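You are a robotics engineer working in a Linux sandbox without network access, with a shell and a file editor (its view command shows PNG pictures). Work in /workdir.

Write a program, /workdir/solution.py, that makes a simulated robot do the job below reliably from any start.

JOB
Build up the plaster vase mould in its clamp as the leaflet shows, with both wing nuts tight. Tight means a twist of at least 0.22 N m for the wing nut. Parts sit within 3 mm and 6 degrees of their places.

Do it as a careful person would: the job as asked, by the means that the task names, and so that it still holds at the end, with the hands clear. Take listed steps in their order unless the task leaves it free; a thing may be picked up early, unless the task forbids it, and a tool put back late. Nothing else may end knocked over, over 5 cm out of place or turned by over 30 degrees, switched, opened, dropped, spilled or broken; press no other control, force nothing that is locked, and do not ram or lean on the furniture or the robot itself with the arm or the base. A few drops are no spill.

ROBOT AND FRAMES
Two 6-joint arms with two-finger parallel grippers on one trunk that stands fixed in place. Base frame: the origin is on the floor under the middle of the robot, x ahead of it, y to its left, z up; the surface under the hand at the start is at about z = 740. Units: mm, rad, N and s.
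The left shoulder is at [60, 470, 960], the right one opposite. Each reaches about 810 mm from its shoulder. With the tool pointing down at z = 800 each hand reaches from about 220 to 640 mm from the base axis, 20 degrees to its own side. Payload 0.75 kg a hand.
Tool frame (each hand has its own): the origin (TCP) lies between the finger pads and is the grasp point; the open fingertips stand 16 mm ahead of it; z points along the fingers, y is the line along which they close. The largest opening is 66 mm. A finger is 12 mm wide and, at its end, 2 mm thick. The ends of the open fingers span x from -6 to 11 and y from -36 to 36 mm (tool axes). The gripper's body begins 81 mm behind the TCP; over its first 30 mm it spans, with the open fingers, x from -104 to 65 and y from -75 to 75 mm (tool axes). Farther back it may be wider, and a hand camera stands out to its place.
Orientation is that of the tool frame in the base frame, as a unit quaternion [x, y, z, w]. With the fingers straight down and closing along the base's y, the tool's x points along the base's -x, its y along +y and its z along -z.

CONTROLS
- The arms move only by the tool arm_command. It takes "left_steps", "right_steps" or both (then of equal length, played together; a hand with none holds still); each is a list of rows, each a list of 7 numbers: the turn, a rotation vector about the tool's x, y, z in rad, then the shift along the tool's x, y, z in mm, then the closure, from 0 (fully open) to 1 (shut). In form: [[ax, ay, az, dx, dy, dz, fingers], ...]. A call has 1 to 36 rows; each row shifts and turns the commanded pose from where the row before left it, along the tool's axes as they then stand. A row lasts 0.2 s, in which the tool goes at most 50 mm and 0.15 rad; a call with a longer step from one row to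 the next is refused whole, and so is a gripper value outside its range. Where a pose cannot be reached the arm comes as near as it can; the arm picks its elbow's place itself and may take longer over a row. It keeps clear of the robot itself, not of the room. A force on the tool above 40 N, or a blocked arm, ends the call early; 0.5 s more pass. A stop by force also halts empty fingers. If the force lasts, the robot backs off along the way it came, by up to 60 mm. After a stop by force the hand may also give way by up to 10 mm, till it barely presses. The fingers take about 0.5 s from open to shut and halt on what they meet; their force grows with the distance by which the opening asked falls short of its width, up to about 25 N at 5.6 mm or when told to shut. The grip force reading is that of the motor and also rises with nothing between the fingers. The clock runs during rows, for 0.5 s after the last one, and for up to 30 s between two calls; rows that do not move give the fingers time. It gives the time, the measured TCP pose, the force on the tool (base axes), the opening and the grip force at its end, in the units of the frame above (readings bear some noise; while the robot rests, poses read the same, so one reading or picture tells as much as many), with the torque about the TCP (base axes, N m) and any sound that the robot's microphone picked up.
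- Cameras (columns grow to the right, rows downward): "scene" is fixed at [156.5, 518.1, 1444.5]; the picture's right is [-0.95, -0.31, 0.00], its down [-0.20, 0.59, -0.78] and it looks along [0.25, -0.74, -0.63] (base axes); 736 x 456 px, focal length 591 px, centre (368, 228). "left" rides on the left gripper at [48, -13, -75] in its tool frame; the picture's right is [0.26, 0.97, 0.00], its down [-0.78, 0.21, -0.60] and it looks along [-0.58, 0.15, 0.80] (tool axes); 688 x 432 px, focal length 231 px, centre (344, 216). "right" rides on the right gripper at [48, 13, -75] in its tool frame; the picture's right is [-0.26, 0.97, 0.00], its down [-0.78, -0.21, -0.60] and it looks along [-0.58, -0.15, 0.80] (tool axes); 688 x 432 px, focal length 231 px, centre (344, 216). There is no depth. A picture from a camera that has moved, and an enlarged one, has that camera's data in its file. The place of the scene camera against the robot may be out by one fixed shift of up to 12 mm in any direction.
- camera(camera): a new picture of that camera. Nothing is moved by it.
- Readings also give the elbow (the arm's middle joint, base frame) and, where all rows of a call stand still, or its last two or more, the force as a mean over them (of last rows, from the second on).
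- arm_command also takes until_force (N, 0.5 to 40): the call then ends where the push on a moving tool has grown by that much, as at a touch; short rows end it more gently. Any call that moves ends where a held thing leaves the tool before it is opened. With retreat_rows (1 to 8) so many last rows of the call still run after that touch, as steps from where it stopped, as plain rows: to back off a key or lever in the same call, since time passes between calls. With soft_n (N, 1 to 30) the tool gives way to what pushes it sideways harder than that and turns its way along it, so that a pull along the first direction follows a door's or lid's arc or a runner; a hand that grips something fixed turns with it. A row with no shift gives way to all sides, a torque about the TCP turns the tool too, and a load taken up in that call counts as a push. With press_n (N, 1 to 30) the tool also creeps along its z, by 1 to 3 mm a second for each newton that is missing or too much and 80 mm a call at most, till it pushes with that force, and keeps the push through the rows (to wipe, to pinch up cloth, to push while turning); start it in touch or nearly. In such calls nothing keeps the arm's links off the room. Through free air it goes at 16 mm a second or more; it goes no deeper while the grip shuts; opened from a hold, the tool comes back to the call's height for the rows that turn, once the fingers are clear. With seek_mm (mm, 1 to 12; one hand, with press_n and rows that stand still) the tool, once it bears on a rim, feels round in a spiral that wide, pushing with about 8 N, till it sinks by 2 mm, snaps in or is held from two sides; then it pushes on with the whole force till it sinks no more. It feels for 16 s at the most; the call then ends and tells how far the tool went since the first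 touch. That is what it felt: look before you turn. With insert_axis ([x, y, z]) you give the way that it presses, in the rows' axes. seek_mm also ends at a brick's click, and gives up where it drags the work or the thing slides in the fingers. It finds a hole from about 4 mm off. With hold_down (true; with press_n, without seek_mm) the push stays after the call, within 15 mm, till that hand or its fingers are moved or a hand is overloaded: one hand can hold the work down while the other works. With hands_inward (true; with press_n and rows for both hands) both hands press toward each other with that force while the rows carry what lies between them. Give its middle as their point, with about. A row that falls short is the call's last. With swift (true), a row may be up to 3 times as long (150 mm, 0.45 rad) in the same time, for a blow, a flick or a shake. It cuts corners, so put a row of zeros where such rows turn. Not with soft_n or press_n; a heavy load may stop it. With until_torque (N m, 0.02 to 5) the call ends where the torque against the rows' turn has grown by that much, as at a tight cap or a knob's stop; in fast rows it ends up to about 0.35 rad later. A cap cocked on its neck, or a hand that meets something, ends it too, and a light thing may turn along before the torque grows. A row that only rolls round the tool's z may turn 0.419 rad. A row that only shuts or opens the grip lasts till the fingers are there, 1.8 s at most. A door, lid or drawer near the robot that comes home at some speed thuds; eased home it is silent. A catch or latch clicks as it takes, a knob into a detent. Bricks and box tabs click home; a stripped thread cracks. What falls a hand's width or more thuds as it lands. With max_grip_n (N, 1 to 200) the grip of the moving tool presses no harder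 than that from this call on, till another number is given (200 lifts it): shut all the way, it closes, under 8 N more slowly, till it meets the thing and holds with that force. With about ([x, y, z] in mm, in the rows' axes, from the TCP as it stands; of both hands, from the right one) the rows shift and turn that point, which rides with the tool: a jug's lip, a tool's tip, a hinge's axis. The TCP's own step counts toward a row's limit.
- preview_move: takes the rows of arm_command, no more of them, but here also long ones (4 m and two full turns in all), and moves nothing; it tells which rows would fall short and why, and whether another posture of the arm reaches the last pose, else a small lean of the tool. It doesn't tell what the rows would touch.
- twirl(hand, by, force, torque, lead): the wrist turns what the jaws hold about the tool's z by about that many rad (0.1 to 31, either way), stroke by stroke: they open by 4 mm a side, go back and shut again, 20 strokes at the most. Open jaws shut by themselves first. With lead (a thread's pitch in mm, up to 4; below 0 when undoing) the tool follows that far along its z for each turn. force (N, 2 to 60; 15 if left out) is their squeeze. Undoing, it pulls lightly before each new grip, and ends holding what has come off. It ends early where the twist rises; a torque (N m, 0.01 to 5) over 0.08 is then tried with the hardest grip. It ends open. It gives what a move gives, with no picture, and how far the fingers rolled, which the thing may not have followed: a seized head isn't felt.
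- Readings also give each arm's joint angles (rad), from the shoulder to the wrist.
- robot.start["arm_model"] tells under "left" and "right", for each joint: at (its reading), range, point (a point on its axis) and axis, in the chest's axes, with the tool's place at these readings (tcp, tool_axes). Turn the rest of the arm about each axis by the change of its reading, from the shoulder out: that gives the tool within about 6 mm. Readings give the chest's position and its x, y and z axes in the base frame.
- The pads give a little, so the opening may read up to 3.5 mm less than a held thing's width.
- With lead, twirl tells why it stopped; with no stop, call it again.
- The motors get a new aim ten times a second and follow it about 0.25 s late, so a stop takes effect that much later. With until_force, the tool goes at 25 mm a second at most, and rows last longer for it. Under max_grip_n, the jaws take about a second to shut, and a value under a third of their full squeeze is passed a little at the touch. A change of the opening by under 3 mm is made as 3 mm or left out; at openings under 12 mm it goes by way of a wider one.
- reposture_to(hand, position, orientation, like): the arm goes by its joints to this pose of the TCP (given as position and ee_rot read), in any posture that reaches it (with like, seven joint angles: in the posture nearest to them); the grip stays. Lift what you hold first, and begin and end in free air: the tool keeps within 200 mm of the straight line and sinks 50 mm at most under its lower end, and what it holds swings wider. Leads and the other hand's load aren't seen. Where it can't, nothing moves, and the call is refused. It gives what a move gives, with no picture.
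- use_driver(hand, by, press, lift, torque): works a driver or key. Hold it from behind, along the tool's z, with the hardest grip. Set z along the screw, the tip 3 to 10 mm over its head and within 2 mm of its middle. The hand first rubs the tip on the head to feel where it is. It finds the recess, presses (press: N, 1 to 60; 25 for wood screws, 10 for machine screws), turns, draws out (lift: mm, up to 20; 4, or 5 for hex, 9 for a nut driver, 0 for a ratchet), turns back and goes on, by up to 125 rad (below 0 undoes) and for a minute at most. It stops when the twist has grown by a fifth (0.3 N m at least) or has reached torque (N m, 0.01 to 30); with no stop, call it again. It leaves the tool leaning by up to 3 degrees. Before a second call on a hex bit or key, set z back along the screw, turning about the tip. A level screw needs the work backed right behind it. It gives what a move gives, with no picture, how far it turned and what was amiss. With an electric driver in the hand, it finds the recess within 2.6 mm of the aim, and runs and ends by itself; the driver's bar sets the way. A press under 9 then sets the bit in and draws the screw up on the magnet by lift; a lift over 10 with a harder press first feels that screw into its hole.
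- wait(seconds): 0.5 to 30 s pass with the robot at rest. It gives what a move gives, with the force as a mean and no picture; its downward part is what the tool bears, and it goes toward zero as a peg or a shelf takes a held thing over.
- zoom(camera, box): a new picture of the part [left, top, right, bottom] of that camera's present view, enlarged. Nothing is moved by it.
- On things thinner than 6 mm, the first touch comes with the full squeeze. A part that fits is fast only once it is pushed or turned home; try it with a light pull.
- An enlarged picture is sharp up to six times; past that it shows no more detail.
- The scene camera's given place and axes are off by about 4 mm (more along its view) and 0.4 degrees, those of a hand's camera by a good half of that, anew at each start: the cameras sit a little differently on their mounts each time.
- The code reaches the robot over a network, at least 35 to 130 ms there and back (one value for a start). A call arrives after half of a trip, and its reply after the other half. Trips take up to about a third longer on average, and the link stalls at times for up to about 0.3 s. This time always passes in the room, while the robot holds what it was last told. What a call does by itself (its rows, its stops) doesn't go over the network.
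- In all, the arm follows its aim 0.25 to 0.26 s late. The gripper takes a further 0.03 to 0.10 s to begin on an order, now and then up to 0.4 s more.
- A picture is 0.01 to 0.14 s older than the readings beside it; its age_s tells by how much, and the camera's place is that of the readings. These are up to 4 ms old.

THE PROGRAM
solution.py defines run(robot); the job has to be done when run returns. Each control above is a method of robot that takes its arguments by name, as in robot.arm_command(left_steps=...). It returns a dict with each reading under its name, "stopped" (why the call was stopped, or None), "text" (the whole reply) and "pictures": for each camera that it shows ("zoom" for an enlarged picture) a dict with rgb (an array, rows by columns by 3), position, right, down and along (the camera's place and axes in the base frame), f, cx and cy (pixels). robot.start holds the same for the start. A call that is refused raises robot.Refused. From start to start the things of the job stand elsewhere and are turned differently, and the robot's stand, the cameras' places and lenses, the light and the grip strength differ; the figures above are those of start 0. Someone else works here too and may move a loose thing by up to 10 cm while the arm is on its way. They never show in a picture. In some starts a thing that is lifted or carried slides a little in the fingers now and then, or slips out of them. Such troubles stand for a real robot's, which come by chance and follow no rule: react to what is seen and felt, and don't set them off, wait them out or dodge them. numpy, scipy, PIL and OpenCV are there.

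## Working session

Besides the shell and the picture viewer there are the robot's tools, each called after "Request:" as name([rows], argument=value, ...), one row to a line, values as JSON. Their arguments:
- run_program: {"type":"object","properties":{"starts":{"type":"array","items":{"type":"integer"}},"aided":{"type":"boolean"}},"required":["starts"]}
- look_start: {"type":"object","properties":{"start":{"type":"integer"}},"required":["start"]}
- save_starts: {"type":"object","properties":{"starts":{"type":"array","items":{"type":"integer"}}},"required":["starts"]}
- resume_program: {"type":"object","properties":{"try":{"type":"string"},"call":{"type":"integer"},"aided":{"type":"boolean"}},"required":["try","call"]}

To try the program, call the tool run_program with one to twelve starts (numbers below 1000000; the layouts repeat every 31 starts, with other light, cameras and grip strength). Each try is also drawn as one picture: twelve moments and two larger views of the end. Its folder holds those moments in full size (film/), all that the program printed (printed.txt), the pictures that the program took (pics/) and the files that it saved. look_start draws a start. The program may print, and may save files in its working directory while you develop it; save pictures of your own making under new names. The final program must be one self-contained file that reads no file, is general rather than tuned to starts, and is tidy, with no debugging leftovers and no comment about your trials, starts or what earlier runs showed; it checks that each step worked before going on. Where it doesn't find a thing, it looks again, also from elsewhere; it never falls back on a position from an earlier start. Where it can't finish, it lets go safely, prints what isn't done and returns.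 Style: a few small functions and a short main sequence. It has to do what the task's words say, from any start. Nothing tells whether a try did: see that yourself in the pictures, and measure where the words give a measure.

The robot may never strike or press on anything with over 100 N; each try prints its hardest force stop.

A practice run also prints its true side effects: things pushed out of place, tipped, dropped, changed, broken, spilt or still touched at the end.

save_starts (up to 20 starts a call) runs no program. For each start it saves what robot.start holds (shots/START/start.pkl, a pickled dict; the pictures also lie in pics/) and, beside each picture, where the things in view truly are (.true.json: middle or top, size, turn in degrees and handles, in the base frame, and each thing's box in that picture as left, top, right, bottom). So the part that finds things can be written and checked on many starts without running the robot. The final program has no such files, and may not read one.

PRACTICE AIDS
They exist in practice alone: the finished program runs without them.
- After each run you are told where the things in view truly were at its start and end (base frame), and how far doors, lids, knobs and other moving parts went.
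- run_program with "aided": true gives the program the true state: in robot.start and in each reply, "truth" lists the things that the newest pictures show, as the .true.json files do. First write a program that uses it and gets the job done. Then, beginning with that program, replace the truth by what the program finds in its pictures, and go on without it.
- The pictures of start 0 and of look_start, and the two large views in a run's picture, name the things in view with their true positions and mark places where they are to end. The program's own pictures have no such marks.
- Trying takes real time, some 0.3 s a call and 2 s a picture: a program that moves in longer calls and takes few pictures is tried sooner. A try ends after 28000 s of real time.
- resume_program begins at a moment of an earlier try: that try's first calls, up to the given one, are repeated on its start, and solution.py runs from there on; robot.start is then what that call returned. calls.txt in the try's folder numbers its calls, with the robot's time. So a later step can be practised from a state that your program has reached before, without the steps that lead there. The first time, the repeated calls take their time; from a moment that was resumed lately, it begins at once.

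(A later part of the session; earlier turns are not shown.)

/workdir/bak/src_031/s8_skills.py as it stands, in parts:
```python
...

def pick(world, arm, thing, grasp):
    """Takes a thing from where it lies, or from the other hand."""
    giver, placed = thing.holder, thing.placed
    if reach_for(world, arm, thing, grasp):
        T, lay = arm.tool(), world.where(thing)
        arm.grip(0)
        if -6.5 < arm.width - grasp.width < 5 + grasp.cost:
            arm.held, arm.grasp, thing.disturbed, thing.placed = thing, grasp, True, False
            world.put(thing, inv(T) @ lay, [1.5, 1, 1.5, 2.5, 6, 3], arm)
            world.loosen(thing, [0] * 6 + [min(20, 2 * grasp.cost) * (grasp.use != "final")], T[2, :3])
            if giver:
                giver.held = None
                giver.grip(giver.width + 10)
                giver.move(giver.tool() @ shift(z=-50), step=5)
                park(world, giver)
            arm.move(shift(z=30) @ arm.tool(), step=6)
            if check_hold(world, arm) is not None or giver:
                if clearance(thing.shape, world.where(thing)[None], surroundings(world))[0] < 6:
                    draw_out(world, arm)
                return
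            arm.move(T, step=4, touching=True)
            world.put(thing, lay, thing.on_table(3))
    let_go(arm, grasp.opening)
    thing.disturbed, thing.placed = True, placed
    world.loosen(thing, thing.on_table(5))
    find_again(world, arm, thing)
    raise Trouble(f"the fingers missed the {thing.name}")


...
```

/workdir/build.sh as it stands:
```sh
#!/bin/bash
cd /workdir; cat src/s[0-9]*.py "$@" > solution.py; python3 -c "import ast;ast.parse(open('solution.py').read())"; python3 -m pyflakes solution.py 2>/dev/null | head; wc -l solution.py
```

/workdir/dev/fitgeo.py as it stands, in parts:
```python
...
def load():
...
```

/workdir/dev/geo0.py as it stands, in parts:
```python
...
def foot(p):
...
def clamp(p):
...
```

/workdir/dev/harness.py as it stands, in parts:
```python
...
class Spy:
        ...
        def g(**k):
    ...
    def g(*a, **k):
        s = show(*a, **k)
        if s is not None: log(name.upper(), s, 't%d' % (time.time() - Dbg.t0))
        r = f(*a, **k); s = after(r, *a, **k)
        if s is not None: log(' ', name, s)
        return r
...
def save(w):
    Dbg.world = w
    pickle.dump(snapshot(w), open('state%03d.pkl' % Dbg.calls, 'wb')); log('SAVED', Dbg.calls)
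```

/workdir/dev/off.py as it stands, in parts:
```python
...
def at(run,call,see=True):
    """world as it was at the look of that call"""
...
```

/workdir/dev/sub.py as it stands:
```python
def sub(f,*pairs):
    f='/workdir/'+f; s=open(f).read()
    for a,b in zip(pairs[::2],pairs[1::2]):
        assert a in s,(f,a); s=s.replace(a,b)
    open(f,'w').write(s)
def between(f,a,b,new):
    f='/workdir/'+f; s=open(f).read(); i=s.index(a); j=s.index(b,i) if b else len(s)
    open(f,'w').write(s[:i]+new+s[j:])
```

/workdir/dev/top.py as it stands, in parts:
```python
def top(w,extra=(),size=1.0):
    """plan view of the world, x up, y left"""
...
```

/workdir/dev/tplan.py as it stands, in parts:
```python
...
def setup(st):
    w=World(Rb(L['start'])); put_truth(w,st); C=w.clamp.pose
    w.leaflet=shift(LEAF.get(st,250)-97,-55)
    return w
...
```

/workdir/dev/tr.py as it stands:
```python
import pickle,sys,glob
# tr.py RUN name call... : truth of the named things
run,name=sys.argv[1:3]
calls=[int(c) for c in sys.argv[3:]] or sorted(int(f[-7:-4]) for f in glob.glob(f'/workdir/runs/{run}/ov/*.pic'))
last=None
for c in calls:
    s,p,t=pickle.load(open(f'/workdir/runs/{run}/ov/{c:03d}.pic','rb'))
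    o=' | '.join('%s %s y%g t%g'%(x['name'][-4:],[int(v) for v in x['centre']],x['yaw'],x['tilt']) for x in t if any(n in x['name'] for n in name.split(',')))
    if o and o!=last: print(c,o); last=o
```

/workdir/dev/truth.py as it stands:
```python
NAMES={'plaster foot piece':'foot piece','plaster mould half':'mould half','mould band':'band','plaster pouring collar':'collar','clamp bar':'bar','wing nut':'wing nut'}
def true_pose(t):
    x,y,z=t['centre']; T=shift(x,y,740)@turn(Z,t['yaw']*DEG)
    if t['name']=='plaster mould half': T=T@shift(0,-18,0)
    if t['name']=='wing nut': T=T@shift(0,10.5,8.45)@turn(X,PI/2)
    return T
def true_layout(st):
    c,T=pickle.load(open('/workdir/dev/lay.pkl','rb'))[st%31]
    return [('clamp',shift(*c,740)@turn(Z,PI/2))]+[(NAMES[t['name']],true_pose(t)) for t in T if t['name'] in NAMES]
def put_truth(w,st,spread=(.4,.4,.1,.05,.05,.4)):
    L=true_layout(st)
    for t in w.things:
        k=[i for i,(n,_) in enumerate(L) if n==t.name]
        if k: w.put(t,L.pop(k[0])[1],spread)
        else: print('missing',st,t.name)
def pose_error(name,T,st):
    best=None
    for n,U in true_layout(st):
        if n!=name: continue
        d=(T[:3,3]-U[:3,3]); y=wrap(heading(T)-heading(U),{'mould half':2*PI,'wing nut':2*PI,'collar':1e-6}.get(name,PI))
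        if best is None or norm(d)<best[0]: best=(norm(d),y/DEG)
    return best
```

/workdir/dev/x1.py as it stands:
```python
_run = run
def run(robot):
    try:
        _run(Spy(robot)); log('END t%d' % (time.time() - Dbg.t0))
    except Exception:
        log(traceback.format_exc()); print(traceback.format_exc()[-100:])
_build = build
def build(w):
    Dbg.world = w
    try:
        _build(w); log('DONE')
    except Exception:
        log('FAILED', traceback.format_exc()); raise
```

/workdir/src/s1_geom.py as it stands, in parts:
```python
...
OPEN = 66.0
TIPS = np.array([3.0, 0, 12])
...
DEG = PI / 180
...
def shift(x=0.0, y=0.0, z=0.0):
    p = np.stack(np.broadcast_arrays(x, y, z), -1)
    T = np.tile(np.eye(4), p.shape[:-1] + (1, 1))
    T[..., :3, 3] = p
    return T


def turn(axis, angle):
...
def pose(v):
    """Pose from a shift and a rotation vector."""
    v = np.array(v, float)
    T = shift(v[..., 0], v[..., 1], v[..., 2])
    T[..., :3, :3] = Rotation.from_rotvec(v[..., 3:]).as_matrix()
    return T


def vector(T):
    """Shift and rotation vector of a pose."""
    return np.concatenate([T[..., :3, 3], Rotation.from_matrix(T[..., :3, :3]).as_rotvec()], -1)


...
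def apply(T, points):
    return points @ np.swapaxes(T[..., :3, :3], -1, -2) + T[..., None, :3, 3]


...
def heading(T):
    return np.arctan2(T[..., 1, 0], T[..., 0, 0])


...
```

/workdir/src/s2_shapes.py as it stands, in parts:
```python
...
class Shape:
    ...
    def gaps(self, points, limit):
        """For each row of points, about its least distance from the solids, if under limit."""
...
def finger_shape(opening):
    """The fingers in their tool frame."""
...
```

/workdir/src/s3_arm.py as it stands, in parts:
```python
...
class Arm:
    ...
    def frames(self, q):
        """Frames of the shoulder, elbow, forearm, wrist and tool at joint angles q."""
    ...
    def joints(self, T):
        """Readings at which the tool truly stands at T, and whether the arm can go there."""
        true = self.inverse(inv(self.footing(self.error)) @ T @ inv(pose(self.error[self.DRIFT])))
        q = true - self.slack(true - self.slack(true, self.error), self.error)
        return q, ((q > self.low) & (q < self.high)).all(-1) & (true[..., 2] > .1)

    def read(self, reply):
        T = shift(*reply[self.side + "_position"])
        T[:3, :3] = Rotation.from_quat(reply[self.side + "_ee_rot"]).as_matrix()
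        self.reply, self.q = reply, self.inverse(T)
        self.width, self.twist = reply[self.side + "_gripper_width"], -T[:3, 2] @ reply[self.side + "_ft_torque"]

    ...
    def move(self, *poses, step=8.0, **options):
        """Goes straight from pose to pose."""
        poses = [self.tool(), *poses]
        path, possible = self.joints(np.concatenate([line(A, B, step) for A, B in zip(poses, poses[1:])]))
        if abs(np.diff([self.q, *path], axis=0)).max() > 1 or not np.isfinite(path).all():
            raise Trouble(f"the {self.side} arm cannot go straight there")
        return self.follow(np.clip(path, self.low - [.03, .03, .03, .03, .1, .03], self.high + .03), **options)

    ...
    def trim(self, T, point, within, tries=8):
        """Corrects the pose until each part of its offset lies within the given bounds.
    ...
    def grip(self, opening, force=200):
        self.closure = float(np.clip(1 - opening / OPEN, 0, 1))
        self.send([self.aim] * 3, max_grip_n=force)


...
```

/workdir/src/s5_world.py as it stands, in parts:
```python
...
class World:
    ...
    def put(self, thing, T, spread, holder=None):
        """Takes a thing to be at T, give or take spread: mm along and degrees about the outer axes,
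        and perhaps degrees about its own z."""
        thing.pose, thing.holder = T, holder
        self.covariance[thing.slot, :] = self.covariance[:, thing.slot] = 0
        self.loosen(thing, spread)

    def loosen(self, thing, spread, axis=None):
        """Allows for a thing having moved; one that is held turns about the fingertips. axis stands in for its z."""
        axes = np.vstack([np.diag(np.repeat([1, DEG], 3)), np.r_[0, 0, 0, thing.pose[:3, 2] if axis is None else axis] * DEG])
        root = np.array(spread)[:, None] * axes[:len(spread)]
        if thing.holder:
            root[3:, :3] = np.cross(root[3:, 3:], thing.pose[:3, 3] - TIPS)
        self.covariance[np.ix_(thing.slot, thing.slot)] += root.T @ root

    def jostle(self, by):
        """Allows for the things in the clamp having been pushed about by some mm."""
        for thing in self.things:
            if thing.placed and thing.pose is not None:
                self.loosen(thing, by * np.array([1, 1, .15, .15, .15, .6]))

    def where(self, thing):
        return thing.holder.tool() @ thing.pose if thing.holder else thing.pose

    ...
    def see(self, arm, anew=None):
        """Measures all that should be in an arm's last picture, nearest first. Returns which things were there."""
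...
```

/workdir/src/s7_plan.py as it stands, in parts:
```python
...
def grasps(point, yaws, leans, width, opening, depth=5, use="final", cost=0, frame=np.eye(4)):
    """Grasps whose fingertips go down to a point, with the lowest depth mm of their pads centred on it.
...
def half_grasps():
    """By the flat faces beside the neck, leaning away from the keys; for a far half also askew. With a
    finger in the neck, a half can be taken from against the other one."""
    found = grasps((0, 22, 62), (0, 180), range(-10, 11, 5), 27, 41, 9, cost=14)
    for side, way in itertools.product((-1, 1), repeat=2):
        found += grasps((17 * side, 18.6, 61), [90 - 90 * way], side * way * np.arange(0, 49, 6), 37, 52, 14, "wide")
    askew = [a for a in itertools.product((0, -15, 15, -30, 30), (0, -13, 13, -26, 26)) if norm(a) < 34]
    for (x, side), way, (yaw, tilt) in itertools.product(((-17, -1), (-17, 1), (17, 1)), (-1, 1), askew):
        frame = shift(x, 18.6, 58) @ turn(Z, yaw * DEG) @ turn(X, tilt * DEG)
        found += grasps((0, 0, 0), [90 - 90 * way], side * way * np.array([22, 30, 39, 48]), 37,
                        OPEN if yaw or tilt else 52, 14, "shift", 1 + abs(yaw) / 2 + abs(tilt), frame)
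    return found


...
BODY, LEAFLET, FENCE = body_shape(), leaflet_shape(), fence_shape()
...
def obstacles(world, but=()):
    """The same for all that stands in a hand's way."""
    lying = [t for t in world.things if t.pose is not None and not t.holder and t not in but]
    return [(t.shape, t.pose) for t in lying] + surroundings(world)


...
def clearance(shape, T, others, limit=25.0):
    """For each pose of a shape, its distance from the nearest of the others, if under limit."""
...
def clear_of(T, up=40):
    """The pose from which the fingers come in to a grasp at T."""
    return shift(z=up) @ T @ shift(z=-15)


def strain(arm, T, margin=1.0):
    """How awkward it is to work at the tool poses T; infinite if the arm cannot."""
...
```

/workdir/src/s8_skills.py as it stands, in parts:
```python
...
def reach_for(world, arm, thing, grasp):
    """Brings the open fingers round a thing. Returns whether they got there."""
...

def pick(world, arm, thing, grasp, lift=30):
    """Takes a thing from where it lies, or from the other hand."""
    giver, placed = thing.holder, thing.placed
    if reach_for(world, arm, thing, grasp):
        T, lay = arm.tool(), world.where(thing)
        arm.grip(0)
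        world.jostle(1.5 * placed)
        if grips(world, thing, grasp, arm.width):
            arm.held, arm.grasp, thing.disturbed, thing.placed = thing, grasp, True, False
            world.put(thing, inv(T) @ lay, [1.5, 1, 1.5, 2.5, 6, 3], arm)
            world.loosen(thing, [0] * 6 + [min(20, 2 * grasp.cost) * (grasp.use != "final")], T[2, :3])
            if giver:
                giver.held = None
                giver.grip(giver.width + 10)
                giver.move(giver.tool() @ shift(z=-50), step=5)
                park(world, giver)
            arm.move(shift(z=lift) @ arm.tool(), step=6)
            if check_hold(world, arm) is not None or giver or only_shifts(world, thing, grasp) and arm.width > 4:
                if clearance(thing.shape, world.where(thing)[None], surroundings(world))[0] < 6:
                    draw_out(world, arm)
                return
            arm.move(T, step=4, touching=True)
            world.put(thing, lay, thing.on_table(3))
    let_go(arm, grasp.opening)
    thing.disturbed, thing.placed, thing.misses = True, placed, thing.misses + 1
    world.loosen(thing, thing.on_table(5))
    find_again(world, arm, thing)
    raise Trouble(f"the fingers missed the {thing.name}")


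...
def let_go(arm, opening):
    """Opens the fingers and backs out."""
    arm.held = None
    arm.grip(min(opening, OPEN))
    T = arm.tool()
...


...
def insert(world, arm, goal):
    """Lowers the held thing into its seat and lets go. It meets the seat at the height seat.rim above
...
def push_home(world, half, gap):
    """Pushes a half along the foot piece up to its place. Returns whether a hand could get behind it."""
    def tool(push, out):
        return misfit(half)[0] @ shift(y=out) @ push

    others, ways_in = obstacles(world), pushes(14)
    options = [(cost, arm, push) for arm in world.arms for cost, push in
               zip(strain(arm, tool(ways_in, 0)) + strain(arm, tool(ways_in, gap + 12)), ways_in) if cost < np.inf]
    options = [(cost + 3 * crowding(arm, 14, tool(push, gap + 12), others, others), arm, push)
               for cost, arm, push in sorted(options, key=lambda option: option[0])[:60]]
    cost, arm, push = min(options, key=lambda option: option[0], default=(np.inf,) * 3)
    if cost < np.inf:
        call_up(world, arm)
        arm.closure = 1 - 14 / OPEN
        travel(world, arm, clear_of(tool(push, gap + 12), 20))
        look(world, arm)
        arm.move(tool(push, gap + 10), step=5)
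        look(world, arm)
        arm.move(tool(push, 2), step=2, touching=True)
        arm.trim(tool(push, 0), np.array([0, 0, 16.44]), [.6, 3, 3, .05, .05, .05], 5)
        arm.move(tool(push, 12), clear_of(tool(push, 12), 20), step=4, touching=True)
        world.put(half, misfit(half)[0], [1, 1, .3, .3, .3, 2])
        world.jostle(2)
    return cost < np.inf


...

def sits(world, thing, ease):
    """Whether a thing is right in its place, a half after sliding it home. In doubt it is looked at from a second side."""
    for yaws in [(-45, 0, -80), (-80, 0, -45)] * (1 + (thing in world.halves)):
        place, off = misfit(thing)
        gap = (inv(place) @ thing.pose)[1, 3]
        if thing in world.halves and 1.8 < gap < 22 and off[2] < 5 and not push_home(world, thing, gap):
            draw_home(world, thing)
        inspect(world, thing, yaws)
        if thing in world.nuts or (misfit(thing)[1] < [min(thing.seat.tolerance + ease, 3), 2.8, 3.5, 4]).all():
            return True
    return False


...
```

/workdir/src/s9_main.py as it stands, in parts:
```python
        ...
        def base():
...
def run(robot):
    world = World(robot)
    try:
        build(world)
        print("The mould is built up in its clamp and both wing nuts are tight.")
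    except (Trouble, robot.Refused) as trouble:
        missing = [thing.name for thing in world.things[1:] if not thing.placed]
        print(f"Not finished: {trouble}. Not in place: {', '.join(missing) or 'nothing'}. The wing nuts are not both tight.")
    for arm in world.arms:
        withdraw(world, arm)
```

```bash
cd /workdir && export OMP_NUM_THREADS=1 OPENBLAS_NUM_THREADS=1; python3 dev/tr.py 033_start36 half,"foot piece"; cat dev/off.py dev/crop.py
```

```text
124 iece [440, -29, 772] y90 t0 | half [458, -30, 816] y-91 t0 | half [355, 188, 780] y144 t0
131 iece [440, -29, 772] y90 t0 | half [458, -30, 816] y-91 t0 | half [353, 189, 808] y144 t1
134 iece [440, -29, 772] y90 t0 | half [458, -30, 816] y-91 t0 | half [380, -3, 975] y90 t1
136 iece [440, -29, 772] y90 t0 | half [458, -30, 816] y-91 t0 | half [396, -29, 848] y90 t0
138 iece [440, -29, 772] y90 t0 | half [458, -30, 816] y-91 t0 | half [412, -31, 834] y90 t1
140 iece [440, -29, 772] y90 t0 | half [458, -30, 816] y-91 t0 | half [411, -32, 828] y90 t1
142 iece [440, -29, 772] y90 t0 | half [458, -30, 816] y-91 t0 | half [408, -29, 816] y90 t0
154 iece [440, -29, 772] y90 t0 | half [459, -30, 816] y-90 t0 | half [409, -29, 816] y90 t0
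161 iece [440, -29, 772] y90 t0 | half [459, -30, 816] y-90 t0 | half [423, -29, 816] y90 t0
177 iece [441, -29, 772] y90 t0 | half [460, -30, 816] y-90 t0 | half [420, -31, 836] y90 t2
179 iece [441, -29, 772] y90 t0 | half [460, -30, 816] y-90 t0 | half [406, -31, 846] y90 t1
181 iece [441, -29, 772] y90 t0 | half [460, -30, 816] y-90 t0 | half [421, -28, 838] y90 t1
186 iece [441, -29, 772] y90 t0 | half [461, -29, 816] y-90 t0 | half [420, -28, 829] y90 t1
189 iece [441, -29, 772] y90 t0 | half [461, -29, 816] y-90 t0 | half [417, -29, 817] y90 t0
196 iece [441, -29, 772] y90 t0 | half [461, -29, 816] y-90 t0 | half [423, -29, 816] y91 t1
200 iece [441, -29, 772] y90 t0 | half [461, -29, 816] y-90 t0 | half [423, -29, 816] y91 t0
211 iece [440, -30, 772] y89 t0 | half [459, -30, 816] y-93 t0 | half [421, -29, 816] y88 t0
225 iece [440, -30, 772] y89 t0 | half [458, -31, 816] y-91 t0 | half [421, -30, 816] y89 t0
import pickle,sys,time,glob,os
from PIL import Image
for f in sorted(glob.glob('/workdir/src/s[0-9]*.py')): exec(compile(open(f).read(),f,'exec'))
exec(open('/workdir/dev/truth.py').read())
np.set_printoptions(precision=2,suppress=True,linewidth=200)
class Rb:
    def __init__(s,start): s.start=start
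def overlay(w,arm,pic,scale=1,extra=()):
    v=View(pic); im=cv2.resize(np.asarray(pic['rgb']),None,fx=scale,fy=scale,interpolation=cv2.INTER_CUBIC)
    for t in [*w.things,w.fingers]:
        if t.pose is None: continue
        M=w.relative(arm,t)[0]; i=visible(v,t.shape,M,w.blockers(arm,t))
        for u in (v.project(apply(M,t.shape.points[i]))+.5)*scale-.5: cv2.circle(im,(int(u[0]*8),int(u[1]*8)),4,(255,0,0),-1,cv2.LINE_AA,3)
    return im
def grid(ims,out,cols=2):
    ims=list(ims)+[ims[0]*0]*(-len(ims)%cols)
    Image.fromarray(np.vstack([np.hstack(ims[i:i+cols]) for i in range(0,len(ims),cols)])).save(out)
exec(open('/workdir/dev/harness.py').read().split('_look = look')[0].split('def overlay')[0])
exec('def snapshot'+open('/workdir/dev/harness.py').read().split('def snapshot')[1].split('def traced')[0])
import json
START=pickle.load(open('/workdir/runs/009_start1/log.pkl','rb'))['start']
def load_pic(path):
    j=json.load(open(path[:-4]+'.json')); j['rgb']=np.array(Image.open(path).convert('RGB')); return j
def at(run,call,see=True):
    """world as it was at the look of that call"""
    w=World(Rb(START)); restore(w,pickle.load(open(f'/workdir/runs/{run}/ov/{call:03d}.pkl','rb')))
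    f=f'/workdir/runs/{run}/ov/{call:03d}'
    if os.path.exists(f+'.pic'):
        side,pic,w.truth=pickle.load(open(f+'.pic','rb')); pic['rgb']=cv2.imdecode(pic['rgb'],1); arm=w.arms[side=='left']
    else:
        l=[l for l in open(f'/workdir/runs/{run}/log.txt') if l.startswith('%3d look'%call)][0]; arm=w.arms[l.split()[2]=='l']
        pic=load_pic(f'/workdir/runs/{run}/pics/000_{arm.side}.png'); pic['rgb']=np.array(Image.open(f+'.jpg'))
    arm.view=View(pic); w.moved(arm)
    if see: w.see(arm)
    return w,arm,pic
exec(open('/workdir/dev/off.py').read())
# usage: crop.py out name run:call ...   -> raw + overlay crops round the named thing nearest to the tool
def crop(run,call,name,half=45,scale=4):
    w,arm,pic=at(run,call)
    t=min([t for t in w.things if t.name.startswith(name) and t.pose is not None],key=lambda t:norm((w.where(t)-arm.tool())[:3,3]))
    M=w.relative(arm,t)[0]; u=arm.view.project(apply(M,t.shape.middle[None]))[0]
    half=int(max(half,1.3*t.shape.radius*231/M[2,3])); scale=180/half
    out=[]
    for im in (cv2.resize(np.asarray(pic['rgb']),None,fx=scale,fy=scale,interpolation=cv2.INTER_CUBIC),overlay(w,arm,pic,scale)):
        c=cv2.getRectSubPix(im,(360,360),tuple(map(float,u*scale))).copy(); cv2.putText(c,f'{run[-7:]}:{call} {t.support:.2f}',(3,14),0,.45,(255,255,0)); out.append(c)
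    return out
if __name__=='__main__':
    ims=[]
    for a in sys.argv[3:]:
        r,c=a.split(':'); ims+=crop(r,int(c),sys.argv[2])
    grid(ims,sys.argv[1],4)
```

```bash
cd /workdir && export OMP_NUM_THREADS=1 OPENBLAS_NUM_THREADS=1; python3 dev/crop.py /tmp/a.png foot 033_start36:161 033_start36:163 033_start36:211 033_start36:212 && cat > /tmp/t.py <<'E'
exec(open('/workdir/dev/off.py').read())
for c in (154,156,161,163,165,170,177,200,211):
    w,arm,pic=at('033_start36',c)
    print(c,[ (vector(inv(w.clamp.pose)@w.where(t))[[0,1,2,5]]*[1,1,1,57.3]).round(1) for t in (w.foot,*w.halves)], np.sqrt(np.diag(w.covariance)[w.foot.slot][:3]))
E
python3 /tmp/t.py
```

```text
154 [array([ 0.7, -0.2, 18.2, -0.5]), array([  0.5,   0. ,  36. , 179.5]), array([ 0.4, 13.4, 35.7,  0. ])] [1.9 1.9 0.3]
156 [array([ 0.7, -0.2, 18.2, -0.5]), array([  0.5,   0. ,  36. , 179.5]), array([ 0.4, 13.4, 35.6, -0. ])] [1.9 1.9 0.3]
161 [array([ 0.3,  2.6, 18.3, -0.3]), array([   0.3,   -1.4,   36. , -179.9]), array([ 0.1, -0.9, 44.2,  0.8])] [0.9 0.8 0.4]
163 [array([ 0.3,  3.1, 18.4, -0.2]), array([   0. ,   -1.3,   36.1, -179.8]), array([ 2.3, -1.3, 35.4,  0.1])] [0.8 0.8 0.4]
165 [array([ 0.3,  3. , 18.5, -0.3]), array([   0.1,   -1.4,   36.1, -179.8]), array([ 0.7, -2.1, 37.3,  0.2])] [0.7 0.7 0.4]
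170 [array([ 0.4,  3.1, 18.4, -0.2]), array([   0.2,   -1.4,   36.1, -179.8]), array([ 0.7, -0.8, 36. ,  0.1])] [0.7 0.7 0.4]
177 [array([ 0.7, -0.3, 18.1, -0.4]), array([  0.3,  -1.8,  36.1, 179.8]), array([-0.2,  1. , 56.7, -0.3])] [0.7 0.7 0.4]
200 [array([ 0.3, -0.6, 18. ,  0. ]), array([   1.3,   -2.8,   36. , -180. ]), array([ 0.7,  3.3, 37.1, -0. ])] [0.8 0.7 0.4]
211 [array([ 0.3, -0. , 18.1, -0.8]), array([  0.3,  -1.8,  35.9, 178.8]), array([ 0.4, -0.3, 36.6, -1.4])] [0.7 0.7 0.4]
```

View /tmp/a.png

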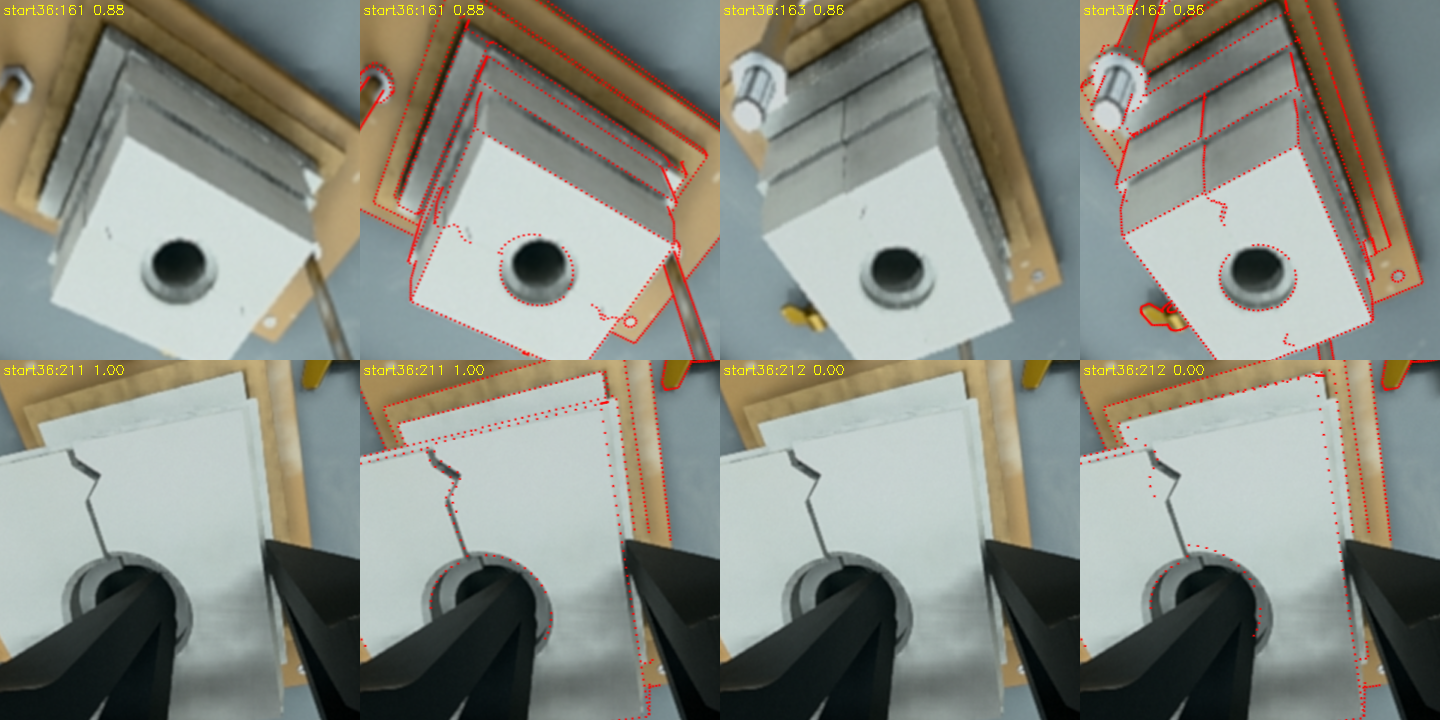

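```bash
cd /workdir && export OMP_NUM_THREADS=1 OPENBLAS_NUM_THREADS=1; python3 - <<'E'
import sys; sys.path.insert(0,'dev')
from sub import *
sub('src/s5_world.py',
'''        """Allows for the things in the clamp having been pushed about by some mm."""
        for thing in self.things:
            if thing.placed and thing.pose is not None:
                self.loosen(thing, by * np.array([1, 1, .15, .15, .15, .6]))
''','''        """Allows for the things in the clamp having been pushed about by some mm; the foot piece hardly gives."""
        for thing in self.things:
            if thing.placed and thing.pose is not None:
                self.loosen(thing, min(by, .6 if thing is self.foot else by) * np.array([1, 1, .15, .15, .15, .6]))
''')
between('src/s8_skills.py','''    if cost < np.inf:
        pick(world, arm, half, grasp, lift=1)''','\n\ndef sits','''    if cost < np.inf and reach_for(world, arm, half, grasp):
        arm.grip(0)
        along = place[:3, 1]
        T = shift(*along * (along @ (place @ grasp.pose - arm.tool())[:3, 3])) @ arm.tool()
        arm.move(T, step=1, touching=True)
        arm.trim(T, TIPS, [.6, 2, 3, .05, .05, .03], 5)
        let_go(arm, arm.width + 12)
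        world.put(half, place, [1, 1, .3, .3, .3, 2])
        world.jostle(2)
''')
sub('src/s8_skills.py','def pick(world, arm, thing, grasp, lift=30):','def pick(world, arm, thing, grasp):','shift(z=lift) @ arm.tool()','shift(z=30) @ arm.tool()')
E
cat > /tmp/t.py <<'E'
exec(open('/workdir/dev/off.py').read())
show=lambda w:[ (vector(inv(w.clamp.pose)@w.where(t))[[0,1,2,5]]*[1,1,1,57.3]).round(1) for t in (w.foot,*w.halves)]
import glob
print(sorted(glob.glob('/workdir/runs/032_start36/ov/*.pkl')))
for c in (209,211,213):
  for by in (0,2):
    try: w,arm,pic=at('032_start36',c,False)
    except Exception as e: continue
    w.jostle(by); w.see(arm)
    print(c,by,show(w),[round(t.support,2) for t in w.things])
E
python3 /tmp/t.py; grep -E "look|inspect" runs/032_start36/log.txt | cut -c1-120 | head -20;python3 dev/tr.py 032_start36 half,"foot piece"
```

```text
['/workdir/runs/032_start36/ov/192.pkl', '/workdir/runs/032_start36/ov/194.pkl', '/workdir/runs/032_start36/ov/196.pkl', '/workdir/runs/032_start36/ov/201.pkl', '/workdir/runs/032_start36/ov/211.pkl', '/workdir/runs/032_start36/ov/214.pkl', '/workdir/runs/032_start36/ov/216.pkl', '/workdir/runs/032_start36/ov/221.pkl', '/workdir/runs/032_start36/ov/230.pkl', '/workdir/runs/032_start36/ov/232.pkl']
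211 0 [array([-0.2,  0.1, 18.2, -0.1]), array([   1.6,   -2.5,   35.5, -180. ]), array([ 0.2, -0.8, 36.2, -0.4])] [np.float64(0.48), np.float64(0.41), 0.0, np.float64(0.72), np.float64(0.91), np.float64(0.97), np.float64(0.53), np.float64(0.59), 0.0]
211 2 [array([ 0.4,  0.4, 18.1,  0.4]), array([   1. ,    0.3,   35.7, -179.8]), array([ 0.3,  2.1, 36.3,  0.1])] [np.float64(0.87), np.float64(0.99), 0.0, np.float64(0.81), np.float64(0.9), np.float64(0.97), np.float64(0.98), np.float64(0.79), 0.0]
192 look r mo93 mo91 fo91 cl93 ba97 wi96 co99 wi75 dtool [-0.6  0.2 -0.5  0.1 -0.1 -0.1] 
192   inspect mould half [  -0.2   -2.9   36.     0.3   -0.2 -179.8] [3.6 0.  0.2 0.2] s0.94
194 look r mo89 mo93 fo100 wi71 cl94 ba100 ba97 dtool [-0.1 -0.3 -0.6 -0.   0.2  0.1] 
196 look r mo84 mo83 fo100 wi85 cl89 ba100 ba100 dtool [-0.1  0.4 -0.   0.1 -0.1  0.1] 
201 look r mo83 mo84 fo100 wi89 cl87 ba100 dtool [-0.3 -0.3  0.1 -0.1 -0.1 -0.1] dheld[ 2.  -2.5 -1.2 -0.1 -2.2 -1.9]
211 look r mo90 mo96 fo72 cl!48 wi59 ba!41 co53 dtool [-3.5  0.5 -0.5  0.   0.   0.3] 
211   inspect mould half [  0.9  -2.2  36.   -0.3   0.1 180. ] [2.5 0.  0.2 0. ] s0.97
214 look r mo89 mo92 fo77 wi54 cl!47 ba98 ba100 dtool [-6.1 -0.5  0.6  0.2 -0.5 -0.1] 
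216 look r mo90 mo80 fo89 wi54 cl!34 ba97 ba98 dtool [ 0.5 -0.   0.2  0.   0.   0. ] 
221 look r mo81 mo86 fo85 wi56 cl57 ba99 dtool [ 0.7 -0.4  0.5 -0.1 -0.  -0.1] dheld[ 0.8 -0.3 -0.1 -0.3 -0.4  0.1]
230 look r mo91 mo94 fo82 cl72 ba!25 wi!48 co!42 wi!38 dtool [-2.7  0.9 -0.9 -0.4 -0.  -0.2] 
230   inspect mould half [  0.3  -1.7  36.   -0.3   0.1 179.9] [1.8 0.  0.2 0.1] s0.96
232 look r mo88 mo88 fo90 cl57 ba!30 co68 wi70 dtool [ 0.1  0.6 -0.3 -0.1 -0.  -0.3] 
232   inspect mould half [ 0.2  1.1 36.   0.2 -0.1  0.2] [0.9 0.  0.2 0.2] s0.86
192 iece [441, -30, 772] y90 t0 | half [461, -31, 816] y-90 t0 | half [423, -30, 816] y90 t0
201 iece [440, -30, 772] y90 t0 | half [459, -30, 816] y-91 t0 | half [422, -30, 816] y89 t0
211 iece [439, -29, 772] y90 t0 | half [457, -29, 816] y-90 t0 | half [420, -30, 816] y90 t0
230 iece [439, -30, 772] y90 t0 | half [457, -30, 816] y-90 t0 | half [419, -30, 816] y90 t0
```

```bash
cd /workdir && cat dev/tplan.py dev/top.py; ls shots | tr '\n' ' '; ls runs | tr '\n' ' '; cat dev/truth.py | head -50
```

```text
exec(open('/workdir/dev/off.py').read())
L=pickle.load(open('/workdir/runs/009_start1/log.pkl','rb'))
def why(w,t):
    out=[]
    for arm in w.arms:
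        G=GRASPS[t.name]; E=np.array([entry(w.where(t),g) for g in G]); c=strain(arm,E); ok=np.flatnonzero(np.isfinite(c)); best=(-99,'')
        for k in ok:
            U=E[k]; U=np.array([U, clear_of(U,0),clear_of(U,20),clear_of(U)])
            names=[o.name for o in w.things if o is not t]+['fence']; r=[]
            for n,o in zip(names,obstacles(w,[t])):
                r+=[(arm_clearance(arm,U,[o]).min()+2,'body-'+n),(clearance(finger_shape(G[k].opening),U,[o]).min(),'fing-'+n)]
            m=min(r)
            if m[0]>best[0]: best=(round(float(m[0]),1),m[1],int(lean(U[0])),round(float(c[k]),1))
        out.append((arm.side[0],len(ok),*best))
    return str(out)
def lean(T): return round(np.arccos(-T[2,2])/DEG)
LEAF={0:255,1:254,2:288,3:232,5:273,6:274,7:291,8:283,9:258,10:253,11:249,12:277,14:276,15:249,16:257,17:277,18:264,13:285}
def setup(st):
    w=World(Rb(L['start'])); put_truth(w,st); C=w.clamp.pose
    w.leaflet=shift(LEAF.get(st,250)-97,-55)
    return w
def pick(w,arm,t,g):
    global out
    E=entry(w.where(t),g); out+=' %s%d'%(arm.side[0],lean(E))+''+({11:'h',14:'H',32:'D',37:'F',27:'N',}.get(g.width,'')+('S%d'%g.cost)*(g.use=='shift' and t in w.halves))+'o'*(t is w.band and g.cost>0)
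    if t.holder: t.holder.held=None
    arm.q=arm.joints(E if not t.holder else shift(z=35)@E)[0]; t.pose=inv(g.pose); t.holder=arm; arm.held=t; arm.grasp=g; arm.width=g.width; t.disturbed=True
def end(w,arm,T,s):
    global out
    t=arm.held; out+='/%d'%lean(T@arm.grasp.pose)+s
    if s=='A': arm.q=arm.joints(T@arm.grasp.pose)[0]; return
    t.pose=T; t.holder=arm.held=None; t.placed=s==''; t.relays+=s!=''
def carry(w,a,T): end(w,a,T,'A')
def insert(w,a,T): end(w,a,T,'')
def set_down(w,a,T): end(w,a,T,'T' if T[2,2]>.9 else 'L')
def sits(*a): return True
def note(t):
    global out
    out+=' !'+str(t)[:12]
real_bring,real_room=bring,make_room
def bring(w,t,ahead=()):
    global out
    if not t.placed: out+='|'+'*'*bool(ahead)+t.name[:2]
    return real_bring(w,t,ahead)
def make_room(w,t):
    global search_for_lost
    P=t.pose
    def search_for_lost(w):
        if t.pose is None: t.pose=P
    real_room(w,t)
def screw(w,n,tq):
    global out
    a,t=fork_post(w,n); out+=' s%s%d'%(a.side[0],round(np.arccos(t[2,2])/DEG)); return True
find_clamp=park=lambda *a:None
if __name__=='__main__':
  for st in map(int,sys.argv[1:]):
    w=setup(st); t0=time.time(); out=''
    try: build(w)
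    except Trouble as e: out+=' FAIL '+str(e)
    print(st,out,round(time.time()-t0),flush=True)
def top(w,extra=(),size=1.0):
    """plan view of the world, x up, y left"""
    c=w.clamp.pose[:2,3]; im=np.full((int(520*size),int(760*size),3),255,np.uint8)
    px=lambda P:np.c_[(c[1]+400-P[:,1]),(c[0]+250-P[:,0])]*size
    col={'wood':(200,150,80),'plaster':(170,170,170),'blue':(40,60,220),'brass':(220,190,0),None:(255,200,200)}
    for s,T in obstacles(w)[::-1]:
        for k in s.corners:
            P=apply(T,k); cv2.fillConvexPoly(im,cv2.convexHull(np.int32(px(P))),col[s.colour]); cv2.polylines(im,[cv2.convexHull(np.int32(px(P)))],True,(90,90,90))
    for s,T in extra:
        for k in s.corners: cv2.polylines(im,[cv2.convexHull(np.int32(px(apply(T,k))))],True,(255,0,0))
    for a in w.arms:
        for r in (600,700): cv2.circle(im,tuple(map(int,px(a.base[None,:3,3])[0])),int(r*size),(0,170,0))
    return im
def state(run,call):
    w=World(Rb(START)); restore(w,pickle.load(open(f'/workdir/runs/{run}/state{call:03d}.pkl','rb'))); return w
0 1 10 11 12 13 14 15 16 17 18 19 2 3 4 5 6 7 8 9 002_start0 003_start0 004_start0 005_start0 005_start4 005_start8 006_start0 007_start0 007_start13 007_start2 007_start8 008_start4 009_start1 009_start10 009_start11 009_start12 009_start14 009_start17 009_start19 009_start3 009_start5 009_start6 009_start7 009_start9 010_start11 010_start9 011_start18 011_start4 011_start9 012_start4 013_start9 014_start18 014_start4 014_start9 015_start0 015_start1 015_start12 015_start3 016_start3 017_start3 018_start3 019_start3 020_start0 020_start11 020_start13 020_start18 020_start4 020_start9 021_start18 022_start13 022_start15 022_start3 022_start4 022_start9 023_start17 024_start0 024_start1 024_start15 024_start16 024_start17 024_start2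 024_start3 024_start5 024_start6 024_start7 024_start8 024_start9 025_start8 026_start16 027_start10 027_start11 027_start12 027_start14 027_start18 027_start34 027_start37 027_start38 027_start39 027_start46 027_start47 027_start48 028_start10 029_start10 030_start10 031_start31 031_start32 031_start33 031_start34 031_start36 031_start37 031_start38 031_start39 031_start42 031_start44 031_start45 031_start47 032_start36 033_start36 NAMES={'plaster foot piece':'foot piece','plaster mould half':'mould half','mould band':'band','plaster pouring collar':'collar','clamp bar':'bar','wing nut':'wing nut'}
def true_pose(t):
    x,y,z=t['centre']; T=shift(x,y,740)@turn(Z,t['yaw']*DEG)
    if t['name']=='plaster mould half': T=T@shift(0,-18,0)
    if t['name']=='wing nut': T=T@shift(0,10.5,8.45)@turn(X,PI/2)
    return T
def true_layout(st):
    c,T=pickle.load(open('/workdir/dev/lay.pkl','rb'))[st%31]
    return [('clamp',shift(*c,740)@turn(Z,PI/2))]+[(NAMES[t['name']],true_pose(t)) for t in T if t['name'] in NAMES]
def put_truth(w,st,spread=(.4,.4,.1,.05,.05,.4)):
    L=true_layout(st)
    for t in w.things:
        k=[i for i,(n,_) in enumerate(L) if n==t.name]
        if k: w.put(t,L.pop(k[0])[1],spread)
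        else: print('missing',st,t.name)
def pose_error(name,T,st):
    best=None
    for n,U in true_layout(st):
        if n!=name: continue
        d=(T[:3,3]-U[:3,3]); y=wrap(heading(T)-heading(U),{'mould half':2*PI,'wing nut':2*PI,'collar':1e-6}.get(name,PI))
        if best is None or norm(d)<best[0]: best=(norm(d),y/DEG)
    return best
```

```bash
cd /workdir && export OMP_NUM_THREADS=1 OPENBLAS_NUM_THREADS=1; cat > /tmp/t.py <<'E'
import sys; sys.argv=sys.argv[:1]
__name__='x'
exec(open('/workdir/dev/tplan.py').read()); exec(open('/workdir/dev/top.py').read())
w=setup(17); print(w.clamp.pose[:3,3]); 
for t in w.things: print(t.name,t.pose[:3,3],round(heading(t.pose)/DEG))
Image.fromarray(top(w)).save('/tmp/a.png')
E
python3 /tmp/t.py; ls shots/17 shots/17/pics
```

```text
[ 540. -130.  740.]
clamp [ 540. -130.  740.] 90
bar [ 383. -100.  740.] 68
band [ 476. -299.  740.] -97
foot piece [ 627. -331.  740.] -51
mould half [650.1 121.9 740. ] -96
mould half [513.8 118.7 740. ] -73
collar [430. 131. 740.] -170
wing nut [411.4  50.1 748.5] -84
wing nut [ 373.3 -252.5  748.5] -52
shots/17:
pics
start.pkl

shots/17/pics:
000_left.json
000_left.png
000_left.true.json
000_right.json
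000_right.png
000_right.true.json
000_scene.json
000_scene.png
000_scene.true.json
```

View /tmp/a.png

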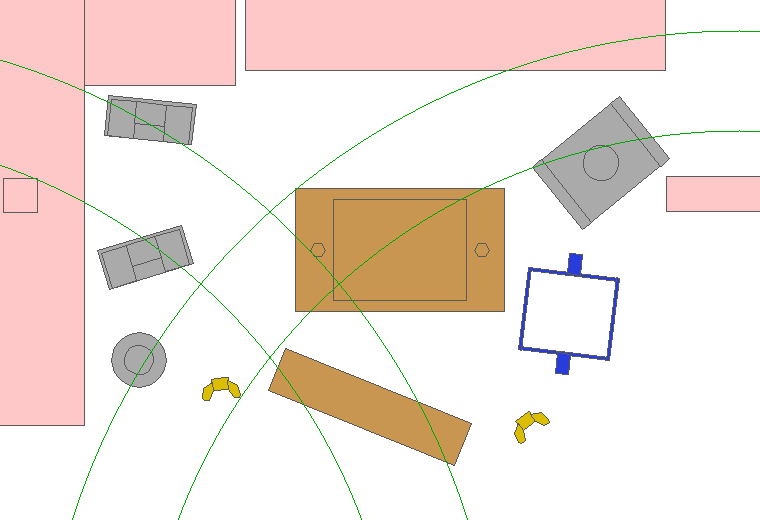

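```bash
cd /workdir && export OMP_NUM_THREADS=1 OPENBLAS_NUM_THREADS=1; cat > /tmp/t.py <<'E'
import sys; sys.argv=sys.argv[:1]
__name__='x'
exec(open('/workdir/dev/tplan.py').read()); exec(open('/workdir/dev/top.py').read())
w=setup(17); t=w.halves[0]; arm=w.arms[1]; others=obstacles(w,[t])
print(arm.links, arm.base[:3,3])
res=[]
for x,side in ((-17,-1),(-17,1),(17,1),(17,-1),(0,1),(0,-1)):
  for way in (-1,1):
    for yaw in (0,-10,10,-20,20,-30,30):
      for tilt in (0,-7,7,-14,14,-21,21,-28,28):
        frame = shift(x, 18.6, 58) @ turn(Z, yaw * DEG) @ turn(X, tilt * DEG)
        G=grasps((0,0,0),[90-90*way],side*way*np.array([15,22,30,39,48]),37,OPEN,14,'shift',1,frame)
        E=np.array([t.pose@g.pose for g in G]); c=strain(arm,E,.3)
        for k in np.flatnonzero(np.isfinite(c)):
            T=E[k]; U=np.array([T,clear_of(T,0),clear_of(T,20),clear_of(T)])
            _,el,wr,_,_=arm.frames(arm.joints(U)[0]); fa=np.linspace(el[:,:3,3],wr[:,:3,3],16,axis=1)
            res.append((round(np.hypot(yaw,tilt)),x,side,way,yaw,tilt,[15,22,30,39,48][k],round(c[k],1),bool(np.isfinite(strain(arm,T[None])[0])),round(clearance(BODY,U,others).min(),1),round(min((s.gaps(apply(inv(V),fa),75)-50).min() for s,V in others),1),round(clearance(finger_shape(OPEN),U,others).min(),1)))
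res.sort()
for r in [r for r in res if min(r[-3:])>-14][:45]: print(*r)
E
python3 /tmp/t.py; python3 -c "
import json
for t in json.load(open('/workdir/shots/17/pics/000_scene.true.json')): print(t if 'post' in str(t) or 'rest' in str(t) else '',end='')"
```

```text
(np.float64(305.8967799765143), np.float64(300.00228332464405), np.float64(199.71407061096122)) [ 59.9 470.1 959.9]
23 -17 1 1 10 21 22 6.6 False -10.9 8.8 25.0
23 0 1 1 10 21 30 5.5 False -11.2 -2.6 25.0
28 -17 1 1 0 28 15 2.7 True -12.1 5.1 25.0
28 0 1 1 0 28 15 4.8 True 4.9 5.1 23.9
28 0 1 1 0 28 22 3.2 True -6.7 -1.5 25.0
28 17 1 1 0 28 22 5.6 False 9.5 -1.5 21.5
29 -17 1 1 20 21 22 4.9 True -3.1 8.8 25.0
29 -17 1 1 20 21 30 2.2 True -13.2 -2.6 25.0
29 0 1 1 20 21 30 3.0 True 0.4 -2.6 25.0
29 17 1 1 20 21 30 5.1 True 12.5 0.2 25.0
30 -17 1 -1 -10 28 15 3.7 True -13.9 3.7 21.2
30 -17 1 1 -10 28 15 3.7 True -11.8 5.1 23.4
30 -17 1 1 10 28 15 2.7 True 0.3 5.1 25.0
30 -17 1 1 10 28 22 1.9 True -11.1 -1.5 25.0
30 0 1 1 10 28 15 5.2 True 16.2 9.9 22.7
30 0 1 1 10 28 22 2.4 True 4.5 -1.5 23.8
30 0 1 1 10 28 30 2.3 True -12.5 -12.3 25.0
30 17 1 1 10 28 22 4.1 True 13.0 3.4 19.1
30 17 1 1 10 28 30 2.6 True 2.7 -12.3 20.9
33 -17 1 1 30 14 30 3.9 True -8.4 4.4 25.0
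33 17 1 1 30 14 39 3.5 True -6.4 -13.3 25.0
34 -17 1 1 20 28 15 4.0 True 6.9 11.3 25.0
34 -17 1 1 20 28 22 1.9 True -3.2 -1.5 25.0
34 -17 1 1 20 28 30 2.7 True -13.9 -12.3 25.0
34 0 1 1 20 28 22 2.5 True 9.7 4.9 23.2
34 0 1 1 20 28 30 2.6 True -0.3 -11.6 23.5
34 17 1 1 20 28 22 4.6 True 7.6 10.6 18.8
34 17 1 1 20 28 30 2.6 True 5.7 -4.3 18.8
37 -17 1 1 30 21 22 5.4 True -0.2 8.8 25.0
37 -17 1 1 30 21 30 2.0 True -9.6 -2.6 25.0
37 0 1 1 30 21 30 2.5 True 1.8 0.2 25.0
37 17 1 1 30 21 30 4.1 True 9.6 5.8 21.2
37 17 1 1 30 21 39 3.3 True -1.9 -12.9 20.4
41 -17 -1 -1 -30 28 15 5.1 True 3.1 11.9 19.1
41 -17 -1 1 -30 28 15 5.4 True 7.2 11.1 18.1
41 -17 1 1 30 28 22 2.2 True 2.9 7.8 24.5
41 -17 1 1 30 28 30 2.8 True -8.3 -8.0 23.7
41 0 1 1 30 28 22 3.7 True 6.0 13.4 19.6
41 0 1 1 30 28 30 2.6 True 3.7 -0.9 18.8
41 17 1 -1 30 28 22 6.2 False -3.1 22.7 14.7
41 17 1 -1 30 28 30 2.6 True -13.3 7.9 14.4
41 17 1 -1 30 28 39 5.9 False -9.6 -5.9 13.5
41 17 1 1 30 28 30 2.6 True 1.2 11.1 14.5
41 17 1 1 30 28 39 5.8 True -2.8 -5.0 14.0
```

```bash
cd /workdir && export OMP_NUM_THREADS=1 OPENBLAS_NUM_THREADS=1; python3 - <<'E'
import sys; sys.path.insert(0,'dev')
from sub import *
sub('src/s7_plan.py','''(0, -13, 13, -26, 26)) if norm(a) < 34]''','''(0, -14, 14, -28, 28, -35, 35)) if norm(a) < 39]''',
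'np.array([22, 30, 39, 48]), 37,','np.array([14, 22, 30, 39, 48]), 37,')
E
timeout 550 python3 dev/tplan.py 17
```

```text
17 |fo r7/7|mo l35FS36/35T r24F/24|mo l18F/18T r30FS1/30T r12F/12|ba r10/10|co r42/42|ba r20/20|wi r0h/0L l0h/45A r37/8 sr4|wi r42/48T r28/28 sr24 sr4 147
```

```bash
cd /workdir && python3 - <<'E'
import sys; sys.path.insert(0,'dev')
from sub import *
sub('src/s9_main.py','except (Trouble, robot.Refused) as trouble:','except Exception as trouble:')
E
./build.sh dev/harness.py dev/x1.py && rm -rf bak/src_034 && cp -r src bak/src_034 && df -h /workdir | tail -1
```

```text
2013 solution.py
/dev/vda        252G  7.8G   74G  10% /
```

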